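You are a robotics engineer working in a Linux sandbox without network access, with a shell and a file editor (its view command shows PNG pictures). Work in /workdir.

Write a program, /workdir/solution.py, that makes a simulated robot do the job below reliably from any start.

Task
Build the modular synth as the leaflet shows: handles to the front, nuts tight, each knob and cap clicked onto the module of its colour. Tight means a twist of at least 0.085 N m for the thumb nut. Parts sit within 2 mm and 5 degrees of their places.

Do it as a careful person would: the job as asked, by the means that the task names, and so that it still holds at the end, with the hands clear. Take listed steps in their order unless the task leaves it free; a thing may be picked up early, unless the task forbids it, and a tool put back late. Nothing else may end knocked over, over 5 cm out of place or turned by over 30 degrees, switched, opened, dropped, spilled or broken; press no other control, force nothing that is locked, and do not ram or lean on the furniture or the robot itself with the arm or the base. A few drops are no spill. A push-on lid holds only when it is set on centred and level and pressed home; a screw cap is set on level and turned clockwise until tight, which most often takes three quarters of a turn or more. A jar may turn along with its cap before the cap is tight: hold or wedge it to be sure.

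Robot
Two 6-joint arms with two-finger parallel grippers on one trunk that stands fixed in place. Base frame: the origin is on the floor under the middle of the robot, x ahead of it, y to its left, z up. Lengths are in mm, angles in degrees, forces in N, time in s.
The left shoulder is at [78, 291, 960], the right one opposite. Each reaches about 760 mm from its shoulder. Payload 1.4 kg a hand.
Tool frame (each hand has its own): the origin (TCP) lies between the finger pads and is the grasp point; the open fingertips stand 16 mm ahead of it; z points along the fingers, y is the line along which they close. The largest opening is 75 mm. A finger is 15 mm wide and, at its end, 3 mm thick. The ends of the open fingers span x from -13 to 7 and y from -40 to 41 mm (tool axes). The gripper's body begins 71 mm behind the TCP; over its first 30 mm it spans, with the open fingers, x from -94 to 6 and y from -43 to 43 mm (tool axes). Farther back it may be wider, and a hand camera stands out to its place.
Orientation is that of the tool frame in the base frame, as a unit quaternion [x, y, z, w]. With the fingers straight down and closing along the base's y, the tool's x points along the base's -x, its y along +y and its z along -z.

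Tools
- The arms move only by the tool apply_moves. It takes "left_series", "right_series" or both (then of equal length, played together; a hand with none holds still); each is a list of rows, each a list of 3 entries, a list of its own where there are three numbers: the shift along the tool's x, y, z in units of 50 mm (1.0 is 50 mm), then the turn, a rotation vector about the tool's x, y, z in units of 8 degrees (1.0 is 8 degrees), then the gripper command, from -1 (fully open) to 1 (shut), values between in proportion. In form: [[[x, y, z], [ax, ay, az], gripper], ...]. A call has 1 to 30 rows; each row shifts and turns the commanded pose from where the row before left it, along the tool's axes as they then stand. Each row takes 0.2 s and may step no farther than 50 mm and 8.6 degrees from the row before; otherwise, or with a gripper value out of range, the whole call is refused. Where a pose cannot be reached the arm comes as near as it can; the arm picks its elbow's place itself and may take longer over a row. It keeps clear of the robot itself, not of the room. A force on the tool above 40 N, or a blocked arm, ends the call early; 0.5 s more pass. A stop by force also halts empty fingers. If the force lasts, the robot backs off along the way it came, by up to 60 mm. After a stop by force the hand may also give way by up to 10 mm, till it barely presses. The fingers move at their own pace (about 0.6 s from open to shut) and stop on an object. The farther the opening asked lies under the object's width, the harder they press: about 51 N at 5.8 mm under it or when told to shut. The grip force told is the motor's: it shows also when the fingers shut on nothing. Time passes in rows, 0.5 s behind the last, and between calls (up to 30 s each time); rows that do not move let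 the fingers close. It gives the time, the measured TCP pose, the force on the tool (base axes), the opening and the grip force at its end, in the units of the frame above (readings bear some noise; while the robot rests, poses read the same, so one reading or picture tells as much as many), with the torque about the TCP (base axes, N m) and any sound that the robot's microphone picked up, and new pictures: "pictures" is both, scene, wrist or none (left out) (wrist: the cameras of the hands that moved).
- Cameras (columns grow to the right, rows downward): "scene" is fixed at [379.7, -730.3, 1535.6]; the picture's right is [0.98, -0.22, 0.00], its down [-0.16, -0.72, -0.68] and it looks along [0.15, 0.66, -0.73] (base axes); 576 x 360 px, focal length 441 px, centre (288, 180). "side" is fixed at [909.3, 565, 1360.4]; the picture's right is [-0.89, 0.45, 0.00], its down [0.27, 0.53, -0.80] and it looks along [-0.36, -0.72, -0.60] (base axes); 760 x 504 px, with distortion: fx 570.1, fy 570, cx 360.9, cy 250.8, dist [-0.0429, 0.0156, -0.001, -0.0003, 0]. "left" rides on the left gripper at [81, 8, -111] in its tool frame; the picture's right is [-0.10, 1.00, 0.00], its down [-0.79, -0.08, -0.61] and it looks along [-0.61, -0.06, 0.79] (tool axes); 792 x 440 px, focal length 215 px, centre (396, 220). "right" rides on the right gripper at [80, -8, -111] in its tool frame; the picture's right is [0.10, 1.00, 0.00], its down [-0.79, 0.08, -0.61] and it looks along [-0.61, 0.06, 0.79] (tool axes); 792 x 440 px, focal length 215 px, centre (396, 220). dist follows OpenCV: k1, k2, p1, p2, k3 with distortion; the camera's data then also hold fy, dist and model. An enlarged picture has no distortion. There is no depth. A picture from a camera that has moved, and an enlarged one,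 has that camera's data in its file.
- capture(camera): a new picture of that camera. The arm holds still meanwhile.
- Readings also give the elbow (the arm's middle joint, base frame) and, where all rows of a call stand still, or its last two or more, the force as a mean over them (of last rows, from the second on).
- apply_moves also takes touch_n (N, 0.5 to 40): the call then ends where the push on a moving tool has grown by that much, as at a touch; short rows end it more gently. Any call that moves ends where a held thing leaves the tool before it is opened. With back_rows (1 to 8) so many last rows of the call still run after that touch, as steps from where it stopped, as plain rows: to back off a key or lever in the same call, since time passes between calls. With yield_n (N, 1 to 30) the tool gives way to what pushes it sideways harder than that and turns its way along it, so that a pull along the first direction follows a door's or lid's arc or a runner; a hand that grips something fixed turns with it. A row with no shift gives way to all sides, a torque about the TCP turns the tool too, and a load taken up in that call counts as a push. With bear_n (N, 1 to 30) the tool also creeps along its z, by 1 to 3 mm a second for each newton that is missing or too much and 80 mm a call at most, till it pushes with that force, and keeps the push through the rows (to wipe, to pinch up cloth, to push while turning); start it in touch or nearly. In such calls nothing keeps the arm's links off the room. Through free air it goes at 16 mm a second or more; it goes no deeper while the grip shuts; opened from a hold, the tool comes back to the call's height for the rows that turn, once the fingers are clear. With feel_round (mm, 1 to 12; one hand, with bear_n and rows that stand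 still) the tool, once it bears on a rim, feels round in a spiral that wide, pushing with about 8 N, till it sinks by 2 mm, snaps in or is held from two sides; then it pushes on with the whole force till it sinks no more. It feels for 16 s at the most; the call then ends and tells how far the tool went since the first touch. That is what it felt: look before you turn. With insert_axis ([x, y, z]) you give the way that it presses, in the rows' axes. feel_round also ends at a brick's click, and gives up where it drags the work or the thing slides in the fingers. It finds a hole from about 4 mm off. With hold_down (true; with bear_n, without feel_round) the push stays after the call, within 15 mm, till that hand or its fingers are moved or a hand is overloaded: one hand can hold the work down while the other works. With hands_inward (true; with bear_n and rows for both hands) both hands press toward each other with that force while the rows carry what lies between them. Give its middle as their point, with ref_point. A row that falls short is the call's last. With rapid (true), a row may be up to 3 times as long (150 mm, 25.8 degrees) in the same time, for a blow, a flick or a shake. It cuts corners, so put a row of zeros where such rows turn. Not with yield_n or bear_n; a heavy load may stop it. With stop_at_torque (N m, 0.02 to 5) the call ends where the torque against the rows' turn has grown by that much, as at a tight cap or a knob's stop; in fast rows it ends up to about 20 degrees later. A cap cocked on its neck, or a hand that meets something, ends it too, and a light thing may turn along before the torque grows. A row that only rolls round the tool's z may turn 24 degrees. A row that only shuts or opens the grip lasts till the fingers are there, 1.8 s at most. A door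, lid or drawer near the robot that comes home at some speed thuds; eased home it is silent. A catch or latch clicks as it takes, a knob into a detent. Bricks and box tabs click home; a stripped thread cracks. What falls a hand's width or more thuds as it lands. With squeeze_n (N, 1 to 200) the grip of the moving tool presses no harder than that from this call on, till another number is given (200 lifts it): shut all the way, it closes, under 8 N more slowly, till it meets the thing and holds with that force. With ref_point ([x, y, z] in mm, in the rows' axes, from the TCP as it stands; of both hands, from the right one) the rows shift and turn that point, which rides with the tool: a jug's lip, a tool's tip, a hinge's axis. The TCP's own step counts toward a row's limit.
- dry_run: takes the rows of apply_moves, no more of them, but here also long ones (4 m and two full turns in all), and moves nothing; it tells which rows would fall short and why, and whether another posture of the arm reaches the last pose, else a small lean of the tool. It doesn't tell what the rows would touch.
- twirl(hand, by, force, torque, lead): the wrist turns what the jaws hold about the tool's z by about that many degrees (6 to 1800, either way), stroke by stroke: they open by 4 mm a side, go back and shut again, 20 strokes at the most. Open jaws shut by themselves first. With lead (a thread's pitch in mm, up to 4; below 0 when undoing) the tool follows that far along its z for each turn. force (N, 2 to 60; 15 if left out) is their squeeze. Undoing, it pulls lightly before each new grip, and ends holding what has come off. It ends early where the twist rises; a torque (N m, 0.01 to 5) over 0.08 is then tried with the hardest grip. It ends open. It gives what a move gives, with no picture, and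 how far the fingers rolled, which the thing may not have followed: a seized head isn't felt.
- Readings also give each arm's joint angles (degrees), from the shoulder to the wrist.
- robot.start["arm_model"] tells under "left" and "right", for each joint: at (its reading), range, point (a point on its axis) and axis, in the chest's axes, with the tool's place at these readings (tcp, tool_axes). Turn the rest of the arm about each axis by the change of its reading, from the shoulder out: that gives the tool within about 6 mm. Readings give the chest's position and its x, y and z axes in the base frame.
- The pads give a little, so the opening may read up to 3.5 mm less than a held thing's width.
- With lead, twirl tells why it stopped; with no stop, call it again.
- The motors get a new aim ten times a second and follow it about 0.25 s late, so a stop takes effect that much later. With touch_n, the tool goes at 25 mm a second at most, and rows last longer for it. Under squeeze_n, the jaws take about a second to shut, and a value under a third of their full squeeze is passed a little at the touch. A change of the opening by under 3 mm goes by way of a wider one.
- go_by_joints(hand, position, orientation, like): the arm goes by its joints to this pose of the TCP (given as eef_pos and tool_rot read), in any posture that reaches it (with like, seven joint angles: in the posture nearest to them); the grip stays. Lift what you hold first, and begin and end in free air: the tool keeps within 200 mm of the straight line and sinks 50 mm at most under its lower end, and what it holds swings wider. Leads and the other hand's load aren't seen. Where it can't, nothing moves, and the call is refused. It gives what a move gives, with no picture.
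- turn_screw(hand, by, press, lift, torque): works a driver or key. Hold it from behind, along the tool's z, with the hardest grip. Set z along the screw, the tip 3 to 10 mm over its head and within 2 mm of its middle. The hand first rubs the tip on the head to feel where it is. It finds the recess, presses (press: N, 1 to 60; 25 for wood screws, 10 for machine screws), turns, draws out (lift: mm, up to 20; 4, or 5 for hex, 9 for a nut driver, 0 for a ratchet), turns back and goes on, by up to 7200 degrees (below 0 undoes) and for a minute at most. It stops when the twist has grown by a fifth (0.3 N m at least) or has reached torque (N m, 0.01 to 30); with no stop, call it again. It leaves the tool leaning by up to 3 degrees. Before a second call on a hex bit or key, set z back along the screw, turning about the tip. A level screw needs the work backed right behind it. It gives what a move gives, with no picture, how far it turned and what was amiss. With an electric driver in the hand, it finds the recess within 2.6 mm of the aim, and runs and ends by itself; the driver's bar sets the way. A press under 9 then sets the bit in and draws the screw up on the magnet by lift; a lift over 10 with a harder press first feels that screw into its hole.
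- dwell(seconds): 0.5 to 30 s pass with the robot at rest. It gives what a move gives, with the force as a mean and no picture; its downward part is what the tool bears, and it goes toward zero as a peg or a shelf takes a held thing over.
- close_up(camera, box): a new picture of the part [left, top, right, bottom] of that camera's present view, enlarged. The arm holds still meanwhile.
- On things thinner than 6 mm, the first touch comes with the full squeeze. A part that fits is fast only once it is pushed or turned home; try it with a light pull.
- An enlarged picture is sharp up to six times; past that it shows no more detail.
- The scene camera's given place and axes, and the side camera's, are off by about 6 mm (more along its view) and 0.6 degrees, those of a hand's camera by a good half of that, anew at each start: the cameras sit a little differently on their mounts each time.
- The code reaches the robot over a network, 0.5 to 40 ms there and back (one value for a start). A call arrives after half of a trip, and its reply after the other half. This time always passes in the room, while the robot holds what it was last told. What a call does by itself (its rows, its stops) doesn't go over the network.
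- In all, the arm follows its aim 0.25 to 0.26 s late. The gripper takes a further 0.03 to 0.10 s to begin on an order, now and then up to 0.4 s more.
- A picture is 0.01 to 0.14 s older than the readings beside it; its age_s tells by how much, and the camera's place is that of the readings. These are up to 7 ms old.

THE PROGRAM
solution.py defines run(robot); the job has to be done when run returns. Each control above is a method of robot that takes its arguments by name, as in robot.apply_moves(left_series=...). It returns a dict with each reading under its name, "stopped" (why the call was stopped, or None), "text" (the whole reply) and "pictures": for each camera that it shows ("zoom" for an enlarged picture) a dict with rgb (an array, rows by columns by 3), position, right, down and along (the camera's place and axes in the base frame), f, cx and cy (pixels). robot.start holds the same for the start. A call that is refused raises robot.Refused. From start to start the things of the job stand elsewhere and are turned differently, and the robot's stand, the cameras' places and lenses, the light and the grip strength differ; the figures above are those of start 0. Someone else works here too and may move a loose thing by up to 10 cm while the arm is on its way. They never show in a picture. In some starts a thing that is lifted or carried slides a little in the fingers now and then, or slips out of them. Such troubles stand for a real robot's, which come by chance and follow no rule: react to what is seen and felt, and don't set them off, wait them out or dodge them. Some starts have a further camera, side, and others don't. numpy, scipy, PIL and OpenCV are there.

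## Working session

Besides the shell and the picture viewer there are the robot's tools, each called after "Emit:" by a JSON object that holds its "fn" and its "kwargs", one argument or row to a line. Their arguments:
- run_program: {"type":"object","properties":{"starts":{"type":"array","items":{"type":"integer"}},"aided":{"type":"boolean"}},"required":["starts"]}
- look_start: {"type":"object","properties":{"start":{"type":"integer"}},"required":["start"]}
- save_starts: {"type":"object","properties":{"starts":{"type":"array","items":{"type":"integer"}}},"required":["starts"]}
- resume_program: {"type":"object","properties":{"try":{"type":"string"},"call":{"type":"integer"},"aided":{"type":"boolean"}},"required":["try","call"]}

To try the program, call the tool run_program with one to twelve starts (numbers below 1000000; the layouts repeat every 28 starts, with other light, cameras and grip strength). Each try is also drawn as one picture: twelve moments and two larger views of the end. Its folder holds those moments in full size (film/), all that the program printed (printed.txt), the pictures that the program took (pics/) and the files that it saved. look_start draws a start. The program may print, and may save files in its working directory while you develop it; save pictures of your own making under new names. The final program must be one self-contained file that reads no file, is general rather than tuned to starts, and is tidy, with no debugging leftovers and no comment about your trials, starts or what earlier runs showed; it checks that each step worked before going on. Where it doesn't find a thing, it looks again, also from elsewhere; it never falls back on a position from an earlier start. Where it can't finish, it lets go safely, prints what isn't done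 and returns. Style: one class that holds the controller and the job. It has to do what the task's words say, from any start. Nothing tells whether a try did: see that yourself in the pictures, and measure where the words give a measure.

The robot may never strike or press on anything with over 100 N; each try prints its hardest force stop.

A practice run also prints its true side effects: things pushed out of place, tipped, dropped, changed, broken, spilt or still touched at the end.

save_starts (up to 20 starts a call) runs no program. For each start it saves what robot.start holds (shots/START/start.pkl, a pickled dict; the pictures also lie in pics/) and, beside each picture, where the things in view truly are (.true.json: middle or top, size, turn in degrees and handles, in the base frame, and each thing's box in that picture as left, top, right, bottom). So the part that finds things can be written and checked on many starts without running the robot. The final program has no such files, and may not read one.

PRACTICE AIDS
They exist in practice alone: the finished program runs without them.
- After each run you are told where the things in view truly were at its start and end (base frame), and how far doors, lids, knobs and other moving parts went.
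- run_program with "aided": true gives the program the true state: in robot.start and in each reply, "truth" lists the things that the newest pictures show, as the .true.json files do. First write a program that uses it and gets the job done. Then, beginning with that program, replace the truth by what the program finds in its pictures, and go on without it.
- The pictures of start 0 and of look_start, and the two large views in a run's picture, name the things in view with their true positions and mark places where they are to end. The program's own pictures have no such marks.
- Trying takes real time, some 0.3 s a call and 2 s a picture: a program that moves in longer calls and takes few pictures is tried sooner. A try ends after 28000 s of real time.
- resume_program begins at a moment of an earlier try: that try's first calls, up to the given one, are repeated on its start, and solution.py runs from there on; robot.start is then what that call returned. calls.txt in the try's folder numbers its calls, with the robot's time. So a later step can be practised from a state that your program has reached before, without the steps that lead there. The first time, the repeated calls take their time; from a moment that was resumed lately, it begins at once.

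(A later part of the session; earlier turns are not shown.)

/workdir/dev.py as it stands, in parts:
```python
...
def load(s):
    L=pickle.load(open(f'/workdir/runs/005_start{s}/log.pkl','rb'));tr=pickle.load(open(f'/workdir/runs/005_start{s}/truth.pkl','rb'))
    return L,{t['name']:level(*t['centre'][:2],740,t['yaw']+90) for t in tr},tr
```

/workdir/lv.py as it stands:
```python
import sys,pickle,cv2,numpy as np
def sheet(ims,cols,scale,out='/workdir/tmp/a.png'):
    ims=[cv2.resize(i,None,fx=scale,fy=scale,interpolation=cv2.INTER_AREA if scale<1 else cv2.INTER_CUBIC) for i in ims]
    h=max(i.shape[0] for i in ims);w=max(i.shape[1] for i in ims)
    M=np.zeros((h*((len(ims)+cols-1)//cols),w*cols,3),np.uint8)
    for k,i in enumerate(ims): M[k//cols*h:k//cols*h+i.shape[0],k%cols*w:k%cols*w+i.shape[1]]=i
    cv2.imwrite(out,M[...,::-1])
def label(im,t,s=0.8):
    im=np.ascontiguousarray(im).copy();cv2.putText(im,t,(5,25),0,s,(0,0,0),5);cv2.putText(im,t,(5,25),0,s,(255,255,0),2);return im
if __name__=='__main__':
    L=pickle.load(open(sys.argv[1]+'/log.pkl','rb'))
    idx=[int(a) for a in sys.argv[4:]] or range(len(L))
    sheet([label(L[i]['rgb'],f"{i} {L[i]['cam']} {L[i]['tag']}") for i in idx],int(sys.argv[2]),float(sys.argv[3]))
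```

```bash
cd /workdir && cat src/a_head.py src/b_shapes.py src/c_models.py
```

```text
"""Builds the modular synth: power board, four modules, thumb nuts, knobs and slider caps.

The arms' readings are too rough for the fits, so each grasp and each fit is steered by the
hand camera, which measures the part and its place by matching their outlines to a model.
Lengths are in mm and angles in degrees; a pose is a 4 x 4 matrix.
"""
from collections import namedtuple
from itertools import product
from types import SimpleNamespace as Record

import cv2
import numpy as np
from numpy.linalg import inv, norm
from scipy.spatial import ConvexHull
from scipy.spatial.transform import Rotation

# ---------------------------------------------------------------- poses

UP = np.array([0.0, 0.0, 1.0])


def rot(vector):
    return Rotation.from_rotvec(vector, degrees=True).as_matrix()


def turn_of(pose):
    return Rotation.from_matrix(pose[..., :3, :3]).as_rotvec(degrees=True)


def frame(place=(0, 0, 0), axes=np.eye(3)):
    pose = np.eye(4)
    pose[:3, :3], pose[:3, 3] = axes, place
    return pose


def level(x=0.0, y=0.0, z=0.0, yaw=0.0):
    return frame((x, y, z), rot((0, 0, yaw)))


def yaw_of(pose):
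    return np.degrees(np.arctan2(pose[1, 0] - pose[0, 1], pose[0, 0] + pose[1, 1]))


def tilt_of(pose):
    return np.degrees(np.arccos(np.clip(pose[2, 2], -1, 1)))


def wrap(angle, period=360):
    return (angle + period / 2) % period - period / 2


def carry(pose, points):
    return np.asarray(points, float) @ pose[:3, :3].T + pose[:3, 3]


def nudged(pose, step):
    """The pose shifted by step[:3] and turned about its own origin by step[3:], in outer axes."""
    return frame(pose[:3, 3] + step[:3], rot(step[3:]) @ pose[:3, :3])


def gap(goal, pose):
    """The step that nudges pose to goal."""
    return np.r_[goal[:3, 3] - pose[:3, 3], turn_of(goal[:3, :3] @ pose[:3, :3].T)]


# ---------------------------------------------------------------- shapes

# A thing is a list of convex solids. The paint says how a solid's outline shows in a picture;
# a solid without paint only hides what is behind it, and a hole is cut out of its paint.
Solid = namedtuple("Solid", "corners paint hole", defaults=(None, False))


def prism(outline, z0, z1, paint=None, hole=False):
    return Solid(np.array([(x, y, z) for x, y in outline for z in (z0, z1)], float), paint, hole)


def box(x0, x1, y0, y1, z0, z1, paint=None):
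    return prism(list(product((x0, x1), (y0, y1))), z0, z1, paint)


def ring(x, y, radius, sides=32):
    angles = np.arange(sides) * 2 * np.pi / sides
    return np.c_[x + radius * np.cos(angles), y + radius * np.sin(angles)]


def drum(x, y, radius, z0, z1, paint=None, hole=False):
    return prism(ring(x, y, radius, 32 if radius > 4 else 16), z0, z1, paint, hole)


def lathed(x, y, profile, paint=None, sides=32):
    return Solid(np.vstack([np.c_[ring(x, y, r, sides), np.full(sides, z)] for r, z in profile]), paint)


def rounded_box(x0, x1, y0, y1, z0, z1, radius, paint=None):
    ends = np.sort([[x0, x1], [y0, y1], [z0, z1]])
    core = np.array(list(product(*(ends + [radius, -radius]))))
    ways = np.array([way for way in product((-1, 0, 1), repeat=3) if any(way)])
    return Solid((core[:, None] + radius * ways / norm(ways, axis=1)[:, None]).reshape(-1, 3), paint)


def moved(solids, pose):
    return [solid._replace(corners=carry(pose, solid.corners)) for solid in solids]


def shape_of(solids, spacing=1.2):
    """Points along all edges of the solids, each with its edge's way and its two faces' normals."""
    rows, bodies = [], []
    for index, solid in enumerate(solids):
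        hull = ConvexHull(solid.corners)
        if not solid.hole and hull.volume > 0.1 * hull.area:
            middle = solid.corners.mean(0)
            bodies.append((np.unique(hull.equations.round(5), axis=0), middle,
                           norm(solid.corners - middle, axis=1).max()))
        if solid.paint is None:
            continue
        normals = hull.equations[:, :3] * ([-1, -1, 1] if solid.hole else 1)
        for face, corner in product(range(len(normals)), range(3)):
            other = hull.neighbors[face, corner]
            if other > face and normals[face] @ normals[other] < 0.9999:
                a, b = solid.corners[np.delete(hull.simplices[face], corner)]
                count = max(1, round(norm(b - a) / spacing))
                rows += [np.r_[a + (b - a) * (k + 0.5) / count, (b - a) / count,
                               normals[face], normals[other], index] for k in range(count)]
    rows = np.reshape(rows, (-1, 13))
    owner = rows[:, 12].astype(int)
    return Record(solids=solids, bodies=bodies, points=rows[:, :3], steps=rows[:, 3:6],
                  faces=rows[:, 6:12].reshape(-1, 2, 3), owner=owner,
                  paints=np.array([str(solid.paint) for solid in solids])[owner])


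def hidden(shape, eye, points, margin=0.0):
    """Which points a shape hides from the eye, all in the shape's frame."""
    rays = eye - points
    lengths = norm(rays, axis=1)
    rays = rays / lengths[:, None]
    result = np.zeros(len(points), bool)
    for planes, middle, radius in shape.bodies:
        offsets = middle - points
        aside = (offsets ** 2).sum(1) - (offsets * rays).sum(1) ** 2
        near = np.flatnonzero(~result & (aside < (radius + abs(margin)) ** 2))
        if len(near):
            heights = points[near] @ planes[:, :3].T + planes[:, 3] - margin
            slopes = rays[near] @ planes[:, :3].T + 1e-12
            enter = np.where(slopes < 0, -heights / slopes, 0.0).max(1)
            leave = np.where(slopes > 0, -heights / slopes, np.inf).min(1)
            result[near] = np.minimum(leave, lengths[near]) > np.maximum(enter, 0) + 0.05
    return result


# ---------------------------------------------------------------- the kit
RAIL_TOP=52
SLOT_Y = dict(red=76.5, blue=25.5, yellow=-25.5, white=-76.5)
def case_solids():
    solids = []
    for s in (-1, 1):
        solids += [box(s * 55.1, s * 68.4, -102.5, 102.5, RAIL_TOP, RAIL_TOP + 0.02, "light"),
                   box(s * 55.1, s * 68.4, -102.5, 102.5, RAIL_TOP - 10, RAIL_TOP),
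                   box(s * 68.4, s * 71.9, -102.7, 102.7, 0, RAIL_TOP-.1),
                   rounded_box(-74, 74, s * 102.8, s * 114.7, -0.2, 54.4, 2, "any"),
                   drum(0, s * 80.2, 5, 10.4, 10.42, "light"),drum(0,s*80.2,2,10.4,17)]
        solids += [lathed(s * 61.2, y, [(1.85, RAIL_TOP+.2), (1.85,RAIL_TOP + (8.3 if s > 0 else 4.9)),(1,RAIL_TOP + (9.3 if s > 0 else 5.9))], "any" if s<0 else None,16) for y in SLOT_Y.values()]
    return solids+[box(-70,70,-102.7,102.7,6.8,6.82,'blue'),box(-72.02,-72,-104,104,0.6,51.8,'dark')]
def board_solids():
    solids = [box(-20, 20, -90, 90, 0.6, 1.6, "green"), box(-14, 14, -11, 11, 1.6, 13.6)]
    for s in (-1, 1):
        solids += [drum(0, s * 80, 2.8, 1.58, 1.6, "green", hole=True)]
        solids += [box(-4.4, 4.4, s * y, s * (y + 23.7), 2, 8.9, "dark") for y in (18.15, 46.1)]
    solids += [box(-13.9,13.9,y-0.9,y+0.9,14.4,14.42,"light") for y in (-10,-5,0,5,10)]
    return solids
PT=27
def module_solids(colour):
    solids = [box(-66, 66, -24.7, 24.7, PT-1.5, PT, colour), box(-51, 51, -22, 22, 0, PT-2), box(-53,-40,-7,7,PT,46.5),box(-52,-41,-6,6,47,47.02,"any")]
    for s in (-1, 1):
        solids += [drum(s * 61.1, 0, 2.7, PT-1.5, PT, colour, hole=True), drum(-35.8, s * 16, 3.8, PT, PT+2, "any"), drum(-35.8, s * 16, 1.75, PT+2.1, PT+2.12, "dark")]
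    if colour == "white":
        for x,y in ((27,11),(-8,-11)):
            solids += [box(-20, 36, y-1, y+1, PT+.4, PT+.42, "dark"), box(x-5,x+5,y-3,y+3,PT+.4,PT+2,"dark"), box(x-2.5,x+2.5,y-1,y+1,PT+2,PT+11,"any")]
    else:
        for x in (26, -12):
            solids += [lathed(x, 0, [(3, PT+2), (3,PT+11.5),(2,PT+12.5)], "any")]
    return solids
```

```bash
cd /workdir && cat src/d_vision.py src/e_arm.py src/base0.py dev.py
```

```text
# ---------------------------------------------------------------- outlines in pictures

def pixels(view, points):
    """Where points of the camera's frame show, as column and row of the picture's array."""
    return points[..., :2] / np.maximum(points[..., 2:], 1.0) * view.f + view.centre


def sample(image, places):
    places = places.astype(np.float32)
    return cv2.remap(image, places[..., 0], places[..., 1], cv2.INTER_LINEAR, borderMode=cv2.BORDER_REPLICATE)


def likeness(rgb, paint):
    """A measure that is higher on the paint than on what is usually next to it."""
    r, g, b = np.moveaxis(np.log(rgb + 12.0), -1, 0)
    if paint == "red":
        return 1.3 * r - 1.8 * g + 0.5 * b
    if paint == "blue":
        return b - r
    if paint == "yellow":
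        return 1.3 * g - b
    if paint == "green":
        return g - r
    if paint == "white":
        return b
    return (r + g + b) / (-3 if paint == "dark" else 3)


def outline(view, shape, pose, blockers=(), border=3):
    """The visible points of a shape's outline at a pose in the camera's frame, with inward normals."""
    eye = inv(pose)[:3, 3]
    facing = np.einsum("nij,nj->ni", shape.faces, eye - shape.points)
    index = np.flatnonzero(facing[:, 0] * facing[:, 1] < 0)
    points = carry(pose, shape.points[index])
    places = pixels(view, points)
    size = np.array(view.rgb.shape[1::-1])
    index = index[(points[:, 2] > 20) & (places > border).all(1) & (places < size - 1 - border).all(1)]
    index = index[~hidden(shape, eye, shape.points[index], -0.05)]
    for other, other_pose, margin in (*view.blockers, *blockers):
        back = inv(other_pose)
        index = index[~hidden(other, back[:3, 3], carry(back @ pose, shape.points[index]), margin)]
    points = shape.points[index]
    places = pixels(view, carry(pose, points))
    ways = (pixels(view, carry(pose, points + 0.01 * shape.steps[index])) - places) / 0.01
    lengths = norm(ways, axis=1) + 1e-9
    normals = ways[:, ::-1] * [1, -1] / lengths[:, None]
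    inward = pixels(view, carry(pose, points - 0.01 * shape.faces[index].sum(1))) - places
    normals *= np.where((normals * inward).sum(1) < 0, -1, 1)[:, None]
    return Record(points=points, places=places, normals=normals, weights=np.minimum(lengths / 4, 1.5),
                  paints=shape.paints[index], owner=shape.owner[index])


def edge_strengths(image, line, reach):
    """For each outline point, how much each offset along its normal looks like its edge."""
    offsets = np.arange(-reach - 2, reach + 3)
    places = line.places[:, None] + offsets[:, None] * line.normals[:, None]
    along = (line.normals[:, ::-1] * [1, -1])[:, None]
    colours = sum(sample(image, places + k * along) for k in (-1.2, 0, 1.2)) / 3
    steps = norm(colours[:, 3:-1] - colours[:, 1:-3], axis=2)
    strength = steps / (steps + 6 + 0.12 * colours[:, 2:-2].mean(2))
    for paint in set(line.paints) - {"any"}:
        chosen = line.paints == paint
        measure = likeness(colours[chosen], paint)
        full = 0.25 if paint in ("red", "blue", "yellow", "green") else 0.08
        strength[chosen] *= np.clip((measure[:, 4:] - measure[:, :-4]) / full, 0, 1)
    return steps, strength


def edge_candidates(image, line, reach):
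    """The offsets, to a fraction of a pixel, and the scores of the edges near each outline point."""
    steps, strength = edge_strengths(image, line, reach + 1)
    before, here, after = steps[:, :-2], steps[:, 1:-1], steps[:, 2:]
    fraction = np.clip((after - before) / (2 * np.maximum(2 * here - before - after, 1e-6)), -0.5, 0.5)
    scores = np.where((here >= before) & (here > after), strength[:, 1:-1], 0.0)
    return np.arange(-reach, reach + 1) + fraction, np.where(scores > 0.25, scores, 0.0)


def misses(view, line, pose):
    """How far the pose has taken each outline point along its normal, and that by each nudge."""
    arms = line.points @ pose[:3, :3].T
    points = arms + pose[:3, 3]
    depth = points[:, 2:]
    push = view.f / depth * np.c_[line.normals, -(line.normals * points[:, :2] / depth).sum(1)]
    gone = ((pixels(view, points) - line.places) * line.normals).sum(1)
    return gone, np.c_[push, np.radians(np.cross(arms, push))]


def refine(views, shape, pose, guess, trust, blockers=(), widths=(8, 4, 2, 1)):
    """Pulls a pose onto the edges in views from one camera place; trust weighs the gap from guess."""
    fit = Record(pose=pose, share=0.0, seen=0.0, spread=np.full(6, np.inf), trust=trust, marks=[])
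    for width in widths:
        lines = [(view, outline(view, shape, fit.pose, blockers)) for view in views]
        found = [(view, line, *edge_candidates(view.smooth, line, int(2.5 * width) + 1))
                 for view, line in lines if len(line.points)]
        if not found:
            return fit
        for sigma in width * np.array([1.0, 0.8, 0.65]):
            fit.trust, pull, fit.marks = trust.copy(), trust @ gap(guess, fit.pose), []
            for view, line, offsets, scores in found:
                gone, slopes = misses(view, line, fit.pose)
                apart = offsets - gone[:, None]
                votes = scores ** 2 * np.exp(-0.5 * (apart / (1.5 * sigma)) ** 2)
                best = np.arange(len(gone)), votes.argmax(1)
                weights = votes[best] * line.weights / (2 * max(sigma, 1.0))
                fit.trust += slopes.T @ (slopes * weights[:, None])
                pull += slopes.T @ (weights * apart[best])
                fit.marks.append((view, line, offsets[best], (scores[best] > 0) & (abs(apart[best]) < 1.3)))
            fit.pose = nudged(fit.pose, np.linalg.solve(fit.trust, pull))
    fit.seen = sum(line.weights[hit].sum() for _, line, _, hit in fit.marks)
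    fit.share = fit.seen / (3 + sum(line.weights.sum() for _, line, _, _ in fit.marks))
    fit.spread = np.sqrt(np.diag(inv(fit.trust)))
    return fit


def likely_shifts(view, shape, pose, reach, blockers=(), count=3):
    """The best slides of the outline over a shrunken picture, up to reach mm, as (score, pose, pixel size)."""
    line = outline(view, shape, pose, blockers)
    if len(line.points) < 8:
        return []
    middle = carry(pose, line.points).mean(0)
    span = reach * view.f / middle[2]
    shrink = float(np.clip(min(span / 12, np.ptp(line.places, axis=0).max() / 24), 1, 4))
    small = cv2.GaussianBlur(cv2.resize(view.smooth, None, fx=1 / shrink, fy=1 / shrink,
                                        interpolation=cv2.INTER_AREA), (0, 0), 0.8)
    steps = np.arange(-int(span / shrink) - 1, int(span / shrink) + 2)
    shifts = np.stack(np.meshgrid(steps, steps), -1).reshape(-1, 2)
    total = np.cumsum(line.weights)
    chosen = np.unique(np.searchsorted(total, np.linspace(0, total[-1], 160, endpoint=False)))
    scores = np.zeros(len(shifts))
    for paint in set(line.paints[chosen]):
        index = chosen[line.paints[chosen] == paint]
        measure = likeness(small, paint)
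        places = ((line.places[index] + 0.5) / shrink - 0.5)[:, None] + shifts
        rise = sample(measure, places + line.normals[index, None]) - sample(measure, places - line.normals[index, None])
        rise = abs(rise) if paint == "any" else np.maximum(rise, 0)
        scores += (rise / (rise + 0.15)).sum(0) / len(chosen)
    grid = scores.reshape(len(steps), -1)
    peaks = np.flatnonzero((grid >= cv2.dilate(grid, np.ones((5, 5)))).ravel())
    return [(scores[k], nudged(pose, np.r_[shifts[k] * shrink * middle[2] / view.f, 0, 0, 0, 0]), shrink)
            for k in peaks[np.argsort(-scores[peaks])[:count]]]


def trust_of(axes, shifts, turns):
    """The weight of a guess that may be off by so much along and about the given axes."""
    trust = np.zeros((6, 6))
    trust[:3, :3] = axes / np.square(shifts) @ axes.T
    trust[3:, 3:] = axes / np.square(turns) @ axes.T
    return trust


def locate(views, shape, guess, trust, reach, yaws=(0,), blockers=(), tries=3):
    """The best fit of a shape within reach mm of a guess; the first view is the widest."""
    starts = [start for yaw in yaws for start in likely_shifts(views[0], shape, guess @ level(yaw=yaw), reach, blockers)]
    starts = sorted(starts, key=lambda start: -start[0])[:tries]
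    fits = [refine(views[:1], shape, pose, guess, trust, blockers, (3 * size + 2, 1.5 * size + 1, 2, 1.3))
            for score, pose, size in starts if score > 0.7 * starts[0][0]]
    best = max(fits, key=lambda fit: fit.share * np.sqrt(fit.seen)).pose if fits else guess
    return refine(views, shape, best, guess, trust, blockers, (3, 1.5, 1))


# ---------------------------------------------------------------- the arm

SIDE = dict(left=1, right=-1)
ARM_FOOT = np.array([60.0, 300.0, 0.0])
SHOULDER, UPPER_ARM, FOREARM, FOREARM_KINK, WRIST_LINK = 20.0, 264.0, 252.24, 13.76, 74.0
WRIST = np.array([-44.0, 0.0, -166.3])
FINGERS_DOWN = rot((0, 180, 0))
LOWEST_JOINTS = np.array([-140, -80, 24, -80, -75, -112])
HIGHEST_JOINTS = np.array([140, 112, 165, 83, 75, 112])


def tool_at(place, heading=0.0, lean=0.0):
    """A tool pose with the fingers down, leaning so that they point out along the heading."""
    return frame(place, rot((0, 0, heading)) @ rot((0, 180 - lean, 0)))


def joints_of(foot, poses):
    """Swing, shoulder, elbow, pitch, yaw and roll for tool poses; the elbow is straight if out of reach."""
    wrist = poses[..., :3, 3] + poses[..., :3, :3] @ WRIST - foot
    swing = np.arctan2(wrist[..., 1], wrist[..., 0])
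    rest = Rotation.from_rotvec(-swing[..., None] * UP).as_matrix() @ poses[..., :3, :3] @ FINGERS_DOWN
    pitch = np.arctan2(rest[..., 0, 2], rest[..., 2, 2])
    yaw = -np.arcsin(np.clip(rest[..., 1, 2], -1, 1))
    roll = np.arctan2(rest[..., 1, 0], rest[..., 1, 1])
    out = np.hypot(wrist[..., 0], wrist[..., 1]) - SHOULDER + WRIST_LINK * np.sin(pitch)
    up = wrist[..., 2] + WRIST_LINK * np.cos(pitch)
    bend = np.arccos(np.clip((out ** 2 + up ** 2 - UPPER_ARM ** 2 - FOREARM ** 2) / (2 * UPPER_ARM * FOREARM), -1, 1))
    shoulder = np.arctan2(out, up) - np.arctan2(FOREARM * np.sin(bend), UPPER_ARM + FOREARM * np.cos(bend))
    elbow = bend + np.radians(FOREARM_KINK)
    return np.degrees(np.stack([swing, shoulder, elbow, np.pi + pitch - shoulder - elbow, yaw, roll], -1))


def links_of(foot, joints):
    """A point and the axis of each joint, and the tool's pose."""
    steps = ((foot, 2), ((SHOULDER, 0, 0), 1), ((0, 0, UPPER_ARM), 1), ((0, 0, FOREARM), 1),
             ((0, 0, -WRIST_LINK), 0), ((0, 0, 0), 2))
    pose, points, axes = np.eye(4), [], []
    for (offset, axis), angle in zip(steps, joints + np.array([0, 0, -FOREARM_KINK, FOREARM_KINK - 180, 0, 0])):
        pose = pose @ frame(offset, rot(angle * np.eye(3)[axis]))
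        points.append(pose[:3, 3])
        axes.append(pose[:3, axis])
    return np.array(points), np.array(axes), pose @ frame(axes=FINGERS_DOWN) @ frame(-WRIST)


def jacobian(foot, joints):
    """The nudge of the tool by one degree of each joint, as columns."""
    points, axes, tool = links_of(foot, joints)
    return np.vstack([np.radians(np.cross(axes, tool[:3, 3] - points)).T, axes.T])


def slack(foot, poses):
    """By how many degrees the tightest joint is inside its range; below zero is out of reach."""
    joints = joints_of(foot, poses)
    return np.minimum(joints - LOWEST_JOINTS, HIGHEST_JOINTS - joints).min(-1)


import numpy as np, cv2, pickle, time
from scipy.spatial.transform import Rotation as Rot
np.set_printoptions(precision=2,suppress=True,linewidth=200)
def rot(v): return Rot.from_rotvec(v,degrees=True).as_matrix()
def rotvec(R): return Rot.from_matrix(R).as_rotvec(degrees=True)
def frame(p,R=np.eye(3)):
    T=np.eye(4);T[:3,:3]=R;T[:3,3]=p;return T
inv=np.linalg.inv
def tool(p,az=0,lean=0):
    return frame(p,rot([0,0,az])@rot([0,180-lean,0]))
class B:
    def __init__(s,robot):
        s.robot=robot;s.r=robot.start;s.grip={'left':-1,'right':-1};s.log=[]
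    def pose(s,h): return frame(s.r[h+'_eef_pos'],Rot.from_quat(s.r[h+'_tool_rot']).as_matrix())
    def rows(s,h,T,n):
        A=s.pose(h);w=rotvec(A[:3,:3].T@T[:3,:3])/n;d=(T[:3,3]-A[:3,3])/n
        return [[((A[:3,:3]@rot(w*i)).T@d/50).tolist(),(w/8).tolist(),s.grip[h]] for i in range(n)]
    def move(s,goals,step=30,still=0,**k):
        n=1
        for h,T in goals.items():
            D=inv(s.pose(h))@T
            n=max(n,int(np.ceil(max(np.linalg.norm(D[:3,3])/step,np.linalg.norm(rotvec(D[:3,:3]))/7))))
        n=min(n,30-still)
        s.r=s.robot.apply_moves(**{h+'_series':s.rows(h,T,n)+[[[0,0,0],[0,0,0],s.grip[h]]]*still for h,T in goals.items()},**k)
        for h in goals: s.show(h)
    def show(s,h):
        r=s.r;print(h,r['clock'],r[h+'_eef_pos'],'F',r[h+'_contact_force'],r[h+'_torque'],'q',r[h+'_joint angles'],r[h+'_grip_width'],r[h+'_gripper_force'],r['stopped'])
    def jaws(s,ws,**k):
        for h,w in ws.items(): s.grip[h]=1-2*w/75
        s.r=s.robot.apply_moves(**{h+'_series':[[[0,0,0],[0,0,0],s.grip[h]]]*2 for h in ws},**k)
    def shot(s,h,tag,P=None,zoom=1,uv=None):
        if zoom==1: p=s.robot.capture(camera=h)['pictures'][h]
        else:
            c=s.robot.start['pictures'][h]
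            C=frame(c['position'],np.array([c['right'],c['down'],c['along']]).T)
            if h in s.grip:
                st=s.robot.start
                C=s.pose(h)@inv(frame(st[h+'_eef_pos'],Rot.from_quat(st[h+'_tool_rot']).as_matrix()))@C
            H,W=c['rgb'].shape[:2]
            if uv is None:
                q=inv(C)@np.r_[P,1];uv=q[:2]/q[2]*c['f']+[c['cx'],c['cy']]
            half=np.array([W,H])/2/zoom;uv=np.clip(uv,half,np.array([W,H])-half)
            p=s.robot.close_up(camera=h,box=np.r_[uv-half,uv+half].tolist())['pictures']['zoom']
        s.log.append(dict(cam=h,tag=tag,r={k:v for k,v in s.r.items() if k!='pictures'},**p))
    def save(s): pickle.dump(s.log,open('log.pkl','wb'))
import pickle,sys,glob
sys.path.insert(0,'/workdir')
from lv import sheet,label
for f in sorted(glob.glob('/workdir/src/[a-e]_*.py')): exec(compile(open(f).read(),f,'exec'))
np.set_printoptions(precision=2,suppress=True,linewidth=200)
def mkview(p,blockers=()):
    return Record(rgb=p['rgb'],smooth=cv2.GaussianBlur(p['rgb'].astype(np.float32),(0,0),0.7),f=p['f'],centre=np.array([p['cx'],p['cy']])-0.5,blockers=list(blockers),
       read=frame(p['position'],Rotation.from_matrix(np.array([p['right'],p['down'],p['along']]).T).as_matrix()))
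def draw(view,fit,im=None,k=1):
    if im is None: im=cv2.resize(view.rgb,None,fx=k,fy=k,interpolation=cv2.INTER_CUBIC)
    for v,line,off,hit in fit.marks:
        if v is not view: continue
        P=(pixels(view,carry(fit.pose,line.points))+.5)*k-.5
        for p,h in zip(P,hit): cv2.circle(im,tuple(int(round(a*16)) for a in p),12,(0,255,0) if h else (255,0,255),-1,cv2.LINE_AA,4)
    return im
def bundle(items,prior):
    """items: (shape, fit); solves per-solid bounds. prior(i)->sigma(6)"""
    S=max((s.solids for s,_ in items),key=len);n=len(S)*6
    H=np.diag(1/np.concatenate([np.broadcast_to(prior(i),6) for i in range(len(S))]).astype(float)**2);g=np.zeros(n)
    for i,s in enumerate(S):
        for a in range(3):
            if np.ptp(s.corners[:,a])<0.1:
                v=np.zeros(n);v[i*6+2*a]=1;v[i*6+2*a+1]=-1;H+=1e6*np.outer(v,v)
    for shape,fit in items:
        Js=[];rs=[];Ps=[]
        for view,line,off,hit in fit.marks:
            gone,sl=misses(view,line,fit.pose);r=off-gone
            w=np.sqrt(line.weights*hit)
            d=sl[:,:3]@fit.pose[:3,:3];J=np.zeros((len(r),n))
            for i,s in enumerate(shape.solids):
                m=line.owner==i;lo=s.corners.min(0);hi=s.corners.max(0);u=(line.points[m]-lo)/(hi-lo)
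                J[m,i*6:i*6+6:2]=d[m]*(1-u);J[m,i*6+1:i*6+6:2]=d[m]*u
            Js.append(J*w[:,None]);rs.append(r*w);Ps.append(sl*w[:,None])
        J=np.vstack(Js);r=np.concatenate(rs);P=np.vstack(Ps)
        A=inv(P.T@P+getattr(fit,'hold',1e-4)*np.eye(6));JP=J.T@P
        H+=J.T@J-JP@A@JP.T;g+=J.T@r-JP@A@(P.T@r)
    return np.linalg.solve(H,g).reshape(-1,6),np.sqrt(np.diag(inv(H))).reshape(-1,6)
def adjust(S,d):
    out=[]
    for s,e in zip(S,d):
        lo=s.corners.min(0);hi=s.corners.max(0);u=(s.corners-lo)/(hi-lo)
        out.append(s._replace(corners=s.corners+e[0::2]*(1-u)+e[1::2]*u))
    return out
def loose(fit,w):
    marks=[]
    for view,line,_,_ in fit.marks:
        off,sc=edge_candidates(view.smooth,line,int(2*w)+1);gone,_=misses(view,line,fit.pose)
        v=sc**2*np.exp(-.5*((off-gone[:,None])/w)**2);b=np.arange(len(gone)),v.argmax(1)
        marks.append((view,line,off[b],v[b]))
    return Record(pose=fit.pose,marks=marks)
def report(S,sd):
    for i,s in enumerate(S):
        if s.paint: print(i,s.paint,'hole' if s.hole else '',np.c_[s.corners.min(0),s.corners.max(0)].ravel(),'sd',sd[i].round(1))
FING=shape_of([Solid(np.array([(x,y,z) for x,yy,z in ((4,3,17),(-4,3,17),(7,8,0),(-14,8,0),(7,36,-71),(-94,43,-71),(7,43,-100),(-94,43,-100)) for y in (-yy,yy)],float)),box(-80,-5,-36,36,-250,-100)])
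def rd(r,h): return frame(r[h+'_eef_pos'],Rotation.from_quat(r[h+'_tool_rot']).as_matrix())
STARTS=(0,2,5,7,8,9)
def load(s):
    L=pickle.load(open(f'/workdir/runs/005_start{s}/log.pkl','rb'));tr=pickle.load(open(f'/workdir/runs/005_start{s}/truth.pkl','rb'))
    return L,{t['name']:level(*t['centre'][:2],740,t['yaw']+90) for t in tr},tr
```

View /workdir/start0/pics/000_scene.png

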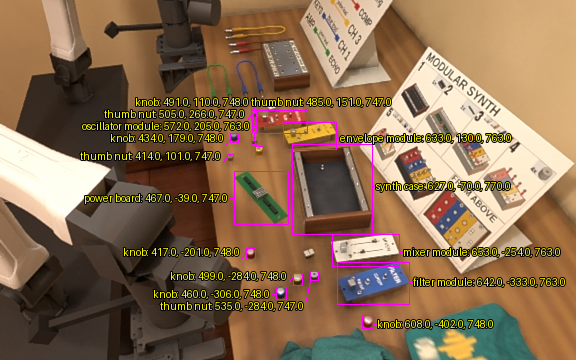

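```bash
cd /workdir && cat tmp/c2.py tmp/f1.py lv.py; tail -40 solution.py; python -c "
import pickle
tr=pickle.load(open('runs/005_start2/truth.pkl','rb'))
for t in tr: print(t)
"
```

```text
exec(open('dev.py').read())
rows=pickle.load(open('tmp/rows.pkl','rb'))
def grav(foot,q):
    p,a,T=links_of(foot,q)
    ms=[(1.3,(p[1]+p[2])/2,2),(1.0,(p[2]+p[3])/2,3),(.45,(p[3]+p[4])/2,4),(.4,p[4],5),(.8,carry(T,[-44,0,-90]),6)]
    return np.array([sum(m*np.cross(a[j],c-p[j])[2]*-9.81e-3 for m,c,k in ms if j<k) for j in range(6)])
def skew(v): return np.cross(np.eye(3),v)
def run(opts,show=False):
    names={};A=[];b=[];sig={}
    def col(k,sg):
        if k not in names: names[k]=len(names);sig[names[k]]=sg
        return names[k]
    for r in rows:
        s,h=r['s'],r['h'];M=inv(r['R'])@r['cam'];Tt=r['case']@inv(r['fit'])@inv(M)
        e=gap(Tt,r['R']);J=jacobian(r['foot'],r['q']);a=np.zeros((6,700));R=r['R'][:3,:3];p=r['R'][:3,3]
        def rigid(key,axes,c,st,sr,idx=range(6)):
            for k in idx:
                a[:,col(key+(k,),st if k<3 else sr)]+=np.r_[axes[:,k],0,0,0] if k<3 else np.r_[np.radians(np.cross(axes[:,k-3],p-c)),axes[:,k-3]]
        rigid(('case',s),np.eye(3),r['case'][:3,3],.4,.3,(0,1,5))
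        rigid(('mount',s,h),R,r['cam'][:3,3],3,.35)
        if 'base' in opts: rigid(('base',s,h),np.eye(3),r['foot'],10,1)
        if 'tool' in opts: rigid(('tool',s,h),R,p,3,3)
        if 'links' in opts:
            pp,aa,_=links_of(r['foot'],r['q'])
            for j in (1,2,3):
                u=(pp[j+1]-pp[j])/norm(pp[j+1]-pp[j]);rigid(('links',s,h,j),np.array([u,aa[j],np.cross(u,aa[j])]).T,pp[j+1],1,.2)
        g=grav(r['foot'],r['q'])
        for j in range(6):
            a[:,col(('off',s,h,j),2)]+=J[:,j]
            if 'flex' in opts: a[:,col(('flex',j),1)]+=J[:,j]*g[j]
            if 'flexs' in opts: a[:,col(('flexs',s,h,j),(.05 if j<3 else .3))]+=J[:,j]*g[j]
            if 'lash' in opts: a[:,col(('lash',j),1)]+=J[:,j]*np.tanh(g[j]/.05)
            if 'dir' in opts: a[:,col(('dir',j),1)]+=J[:,j]*np.sign(r['dq'][j])
            if 'gain' in opts: a[:,col(('gain',s,h,j),1)]+=J[:,j]*(r['q'][j]-[0,40,80,40,0,0][j])/57
        A.append(a);b.append(e);r['J']=J
    W=np.tile([2,2,2,8,8,8],len(rows));n=len(names)
    A=np.vstack(A)[:,:n];b=np.concatenate(b)
    W0=W
    for it in range(8):
        x=np.linalg.solve((A.T*W**2)@A+np.diag([1/sig[i]**2 for i in range(n)]),A.T@(W**2*b))
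        W=W0/np.repeat(np.sqrt(1+(((b-A@x)*W0).reshape(-1,6)**2).mean(1)),6)
    res=(b-A@x).reshape(-1,6);rj=np.array([np.linalg.solve(r['J'],e) for r,e in zip(rows,res)])
    print(opts,'rms',res.std(0),'mad',np.median(abs(res),0)*1.48,'joint',np.median(abs(rj),0)*1.48)
    for k in ('flex','lash','dir'):
        if k in opts: print('   ',k,np.array([x[names[k,j]] for j in range(6)]))
    if show:
        for s in STARTS:
            for h in SIDE: print(s,h,*[np.array([x[names[k,s,h,j]] for j in range(6)]) for k in ('off','mount')+tuple(o for o in ('tool','base') if o in opts)])
run([]);run(['base']);run(['tool']);run(['links']);run(['gain']);run(['base','flex','lash','dir'],True);run(['base','tool']);run(['base','gain']);run(['base','links'])exec(open('dev.py').read())
from itertools import combinations
sec=[(16,5,-1,1.8,1.8),(-8,6.5,-14,5.5,4),(-45,7,-40,20,6)]
V=np.array([[(xf,0,z),(xf,tf,z),(xr,tr,z),(xr,0,z)] for z,xf,xr,tf,tr in sec],float).reshape(-1,3)
groups=[np.arange(8),np.arange(4,12)]
def shape(V,w):
    sh=shape_of([Solid((V[g]+[0,w/2,0])*[1,s,1],'dark') for s in (1,-1) for g in groups],.6);return sh
data=[]
for s in STARTS:
    L,T,_=load(s)
    for h in SIDE:
        ps=[p for p in L if p['tag']=='tips' and p['cam']==h]
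        vs=[mkview(p) for p in ps];g=inv(vs[0].read)@rd(ps[0]['r'],h)
        data.append(dict(s=s,h=h,vs=vs,ws=[p['r'][h+'_grip_width'] for p in ps],g=g,pose=g))
tr=trust_of(np.eye(3),[3,3,4],[.3]*3)
for it,wd in enumerate((12,8,6,4,3,2,2,1.5,1.5,1,1)):
    n=36+6*len(data);H=np.zeros((n,n));b=np.zeros(n)
    sg=np.ones((12,3))*.7;sg[[0,3,7,11],1]=.001;H[:36,:36]=np.diag(1/sg.ravel()**2)
    ims=[];sc=[]
    for k,d in enumerate(data):
        if it==0: d['pose']=locate([d['vs'][2]],shape(V,d['ws'][2]),d['g'],tr,10).pose
        sl=slice(36+6*k,42+6*k);H[sl,sl]+=tr;b[sl]+=tr@gap(d['g'],d['pose'])
        for v,w in list(zip(d['vs'],d['ws']))[:3]:
            sh=shape(V,w);line=outline(v,sh,d['pose']);f=loose(Record(pose=d['pose'],marks=[(v,line,0,0)]),wd)
            _,_,off,hit=f.marks[0];gone,S=misses(v,line,d['pose']);J=np.zeros((len(off),n));J[:,sl]=S
            D=S[:,:3]@d['pose'][:3,:3]
            for o,sol in enumerate(sh.solids):
                for i,j in combinations(range(8),2):
                    a,c=sol.corners[i],sol.corners[j];u=(line.points-a)@(c-a)/((c-a)@(c-a))
                    m=(line.owner==o)&(norm(a+u[:,None]*(c-a)-line.points,axis=1)<1e-6);sgn=[1,1 if o<2 else -1,1]
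                    gi,gj=groups[o%2][[i,j]]
                    J[m,gi*3:gi*3+3]=D[m]*sgn*(1-u[m,None]);J[m,gj*3:gj*3+3]=D[m]*sgn*u[m,None]
            W=hit*line.weights/wd;H+=J.T@(J*W[:,None]);b+=J.T@(W*off)
            f.marks[0]=(v,line,off,(hit>0)&(abs(off)<1.3));sc.append(f.marks[0][3].mean())
            if k in (10,3): ims.append(draw(v,f))
    x=np.linalg.solve(H,b);V=V+x[:36].reshape(12,3)
    for k,d in enumerate(data): d['pose']=nudged(d['pose'],x[36+6*k:42+6*k])
    print(np.mean(sc),end=' ')
print();print(V.round(2).tolist())
for d in data: print(d['s'],d['h'],d['ws'],gap(inv(d['pose']),inv(d['g'])))
sheet(ims[:2]+ims[4:],2,1)
import sys,pickle,cv2,numpy as np
def sheet(ims,cols,scale,out='/workdir/tmp/a.png'):
    ims=[cv2.resize(i,None,fx=scale,fy=scale,interpolation=cv2.INTER_AREA if scale<1 else cv2.INTER_CUBIC) for i in ims]
    h=max(i.shape[0] for i in ims);w=max(i.shape[1] for i in ims)
    M=np.zeros((h*((len(ims)+cols-1)//cols),w*cols,3),np.uint8)
    for k,i in enumerate(ims): M[k//cols*h:k//cols*h+i.shape[0],k%cols*w:k%cols*w+i.shape[1]]=i
    cv2.imwrite(out,M[...,::-1])
def label(im,t,s=0.8):
    im=np.ascontiguousarray(im).copy();cv2.putText(im,t,(5,25),0,s,(0,0,0),5);cv2.putText(im,t,(5,25),0,s,(255,255,0),2);return im
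if __name__=='__main__':
    L=pickle.load(open(sys.argv[1]+'/log.pkl','rb'))
    idx=[int(a) for a in sys.argv[4:]] or range(len(L))
    sheet([label(L[i]['rgb'],f"{i} {L[i]['cam']} {L[i]['tag']}") for i in idx],int(sys.argv[2]),float(sys.argv[3]))
def run(robot):
    b=B(robot); b.trace=[]
    b.show=lambda h:b.trace.append((h,{k:v for k,v in b.r.items() if k!='pictures'}))
    try: go(b)
    finally: b.save()
def go(b):
    tr=b.robot.start['truth']; pickle.dump(tr,open('truth.pkl','wb'))
    T={t['name']:np.array(t['centre']) for t in tr}
    foot={h:np.array([60,300*s,960]) for h,s in SIDE.items()}
    cams=[c for c in ('scene','side') if c in b.robot.start['pictures']]
    for h in SIDE:
        for c in cams: b.shot(c,'hand '+h,carry(b.pose(h),[-20,0,-45]),2.2)
    park={h:tool_at([230,360*s,1000],0,15) for h,s in SIDE.items()}
    b.move(park)
    for c in cams:
        for t in ('power board','oscillator module','mixer module','filter module'): b.shot(c,t,T[t],6)
        for d in (-55,55): b.shot(c,'synth case',T['synth case']+[0,d,0],5)
    for p,lean in (([320,210,990],15),([470,230,960],22)):
        b.move({h:tool_at(np.array(p)*[1,s,1],0,lean) for h,s in SIDE.items()},still=2)
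        if lean==15:
            for w in (75,40,14,0):
                b.jaws({h:w for h in SIDE})
                for h in SIDE: b.shot(h,'tips',zoom=6,uv=[396+4*SIDE[h],215])
        for h in SIDE:
            b.shot(h,'wide')
            for v in (75,195):
                for u in (156,396,636): b.shot(h,'tile',zoom=3,uv=[u,v])
    b.move(park)
    rng=np.random.default_rng(int(T['synth case'][0]))
    for h,s in SIDE.items():
        n=0
        while n<9:
            p=T['power board']+[rng.uniform(-30,110),rng.uniform(-120,120),rng.uniform(100,190)]
            G=tool_at(p,rng.uniform(-45,45),rng.uniform(0,38))
            if slack(foot[h],G)<2: continue
            n+=1
            b.move({h:G},still=2)
            b.shot(h,'power board',T['power board'],1.6)
            for d in (-50,50): b.shot(h,'synth case',T['synth case']+[-20,d,10],3)
        b.move({h:park[h]})
{'name': 'synth case', 'centre': [475.0, 42.0, 770.0], 'size': [229.0, 148.0, 61.0], 'yaw': -97.0, 'tilt': 0, 'foot_top_z': [740.0, 801.0]}
{'name': 'power board', 'centre': [326.0, 52.0, 747.0], 'size': [180.0, 40.0, 14.0], 'yaw': -106.0, 'tilt': 0, 'foot_top_z': [740.0, 754.0]}
{'name': 'oscillator module', 'centre': [535.0, 327.0, 763.0], 'size': [50.0, 132.0, 47.0], 'yaw': -88.0, 'tilt': 0, 'foot_top_z': [740.0, 787.0]}
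{'name': 'filter module', 'centre': [510.0, -260.0, 763.0], 'size': [50.0, 132.0, 47.0], 'yaw': -86.0, 'tilt': 0, 'foot_top_z': [740.0, 787.0]}
{'name': 'envelope module', 'centre': [500.0, 237.0, 763.0], 'size': [50.0, 132.0, 47.0], 'yaw': 86.0, 'tilt': 0, 'foot_top_z': [740.0, 787.0]}
{'name': 'mixer module', 'centre': [537.0, -162.0, 763.0], 'size': [50.0, 132.0, 47.0], 'yaw': -66.0, 'tilt': 0, 'foot_top_z': [740.0, 787.0]}
{'name': 'thumb nut', 'centre': [336.0, -140.0, 747.0], 'size': [14.0, 14.0, 14.0], 'yaw': 125.0, 'tilt': 0, 'foot_top_z': [740.0, 754.0]}
{'name': 'thumb nut', 'centre': [339.0, 340.0, 747.0], 'size': [14.0, 14.0, 14.0], 'yaw': 122.0, 'tilt': 0, 'foot_top_z': [740.0, 754.0]}
{'name': 'thumb nut', 'centre': [334.0, 178.0, 747.0], 'size': [14.0, 14.0, 14.0], 'yaw': 95.0, 'tilt': 0, 'foot_top_z': [740.0, 754.0]}
{'name': 'thumb nut', 'centre': [280.0, 204.0, 747.0], 'size': [14.0, 14.0, 14.0], 'yaw': 122.0, 'tilt': 0, 'foot_top_z': [740.0, 754.0]}
{'name': 'knob', 'centre': [383.0, -176.0, 748.0], 'size': [19.0, 19.0, 16.0], 'yaw': -108.0, 'tilt': 0, 'foot_top_z': [740.0, 756.0]}
{'name': 'knob', 'centre': [433.0, -161.0, 748.0], 'size': [19.0, 19.0, 16.0], 'yaw': -62.0, 'tilt': 0, 'foot_top_z': [740.0, 756.0]}
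{'name': 'knob', 'centre': [334.0, -90.0, 748.0], 'size': [19.0, 19.0, 16.0], 'yaw': -74.0, 'tilt': 0, 'foot_top_z': [740.0, 756.0]}
{'name': 'knob', 'centre': [340.0, 216.0, 748.0], 'size': [19.0, 19.0, 16.0], 'yaw': 128.0, 'tilt': 0, 'foot_top_z': [740.0, 756.0]}
{'name': 'knob', 'centre': [403.0, 214.0, 748.0], 'size': [19.0, 19.0, 16.0], 'yaw': -110.0, 'tilt': 0, 'foot_top_z': [740.0, 756.0]}
{'name': 'knob', 'centre': [406.0, -119.0, 748.0], 'size': [19.0, 19.0, 16.0], 'yaw': -69.0, 'tilt': 0, 'foot_top_z': [740.0, 756.0]}
```

```bash
cd /workdir && python -c "
import pickle
L=pickle.load(open('runs/004_start2/log.pkl','rb'))
for i,p in enumerate(L): print(i,p['cam'],p['tag'],round(p['f']),p['r'].get(p['cam']+'_eef_pos'))
" && python lv.py runs/004_start2 4 0.5
```

```text
0 left tips 1076 [271.2, 194.9, 1032.5]
1 right tips 1076 [295.7, -401.4, 973.5]
2 scene case 1234 None
3 scene red 2056 None
4 scene white 2056 None
5 scene board 2056 None
6 side case 1738 None
7 side red 2882 None
8 side white 2880 None
9 side board 2908 None
10 left tips0 1290 [271.2, 194.8, 1032.5]
11 right tips0 1290 [295.5, -401.7, 973.4]
12 left all 215 [403.6, 199.0, 898.8]
13 left case 430 [403.6, 199.0, 898.8]
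14 left red 1076 [403.6, 199.0, 898.8]
15 left board 430 [403.6, 199.0, 898.8]
16 left red 559 [561.1, 280.1, 850.6]
17 left yellow 538 [561.1, 280.1, 850.6]
18 left red 645 [517.7, 360.0, 850.3]
19 left yellow 645 [517.7, 360.0, 850.3]
20 left red 753 [539.5, 288.6, 849.5]
21 left case 646 [539.5, 288.6, 849.5]
22 left case 323 [468.5, 40.5, 860.2]
23 left case 538 [468.5, 40.5, 860.2]
24 left board 430 [468.5, 40.5, 860.2]
25 left case 430 [440.5, 59.3, 859.7]
26 left board 430 [440.5, 59.3, 859.7]
27 left case 645 [341.2, 79.3, 860.2]
28 left board 646 [341.2, 79.3, 860.2]
29 right all 215 [401.1, -199.5, 899.6]
30 right case 430 [401.1, -199.5, 899.6]
31 right white 1076 [401.1, -199.5, 899.6]
32 right white 559 [561.6, -211.2, 850.0]
33 right blue 538 [561.6, -211.2, 850.0]
34 right white 753 [536.9, -121.3, 846.8]
35 right case 646 [536.9, -121.3, 846.8]
36 right case 323 [471.0, 21.8, 865.2]
37 right board 430 [471.0, 21.8, 865.2]
```

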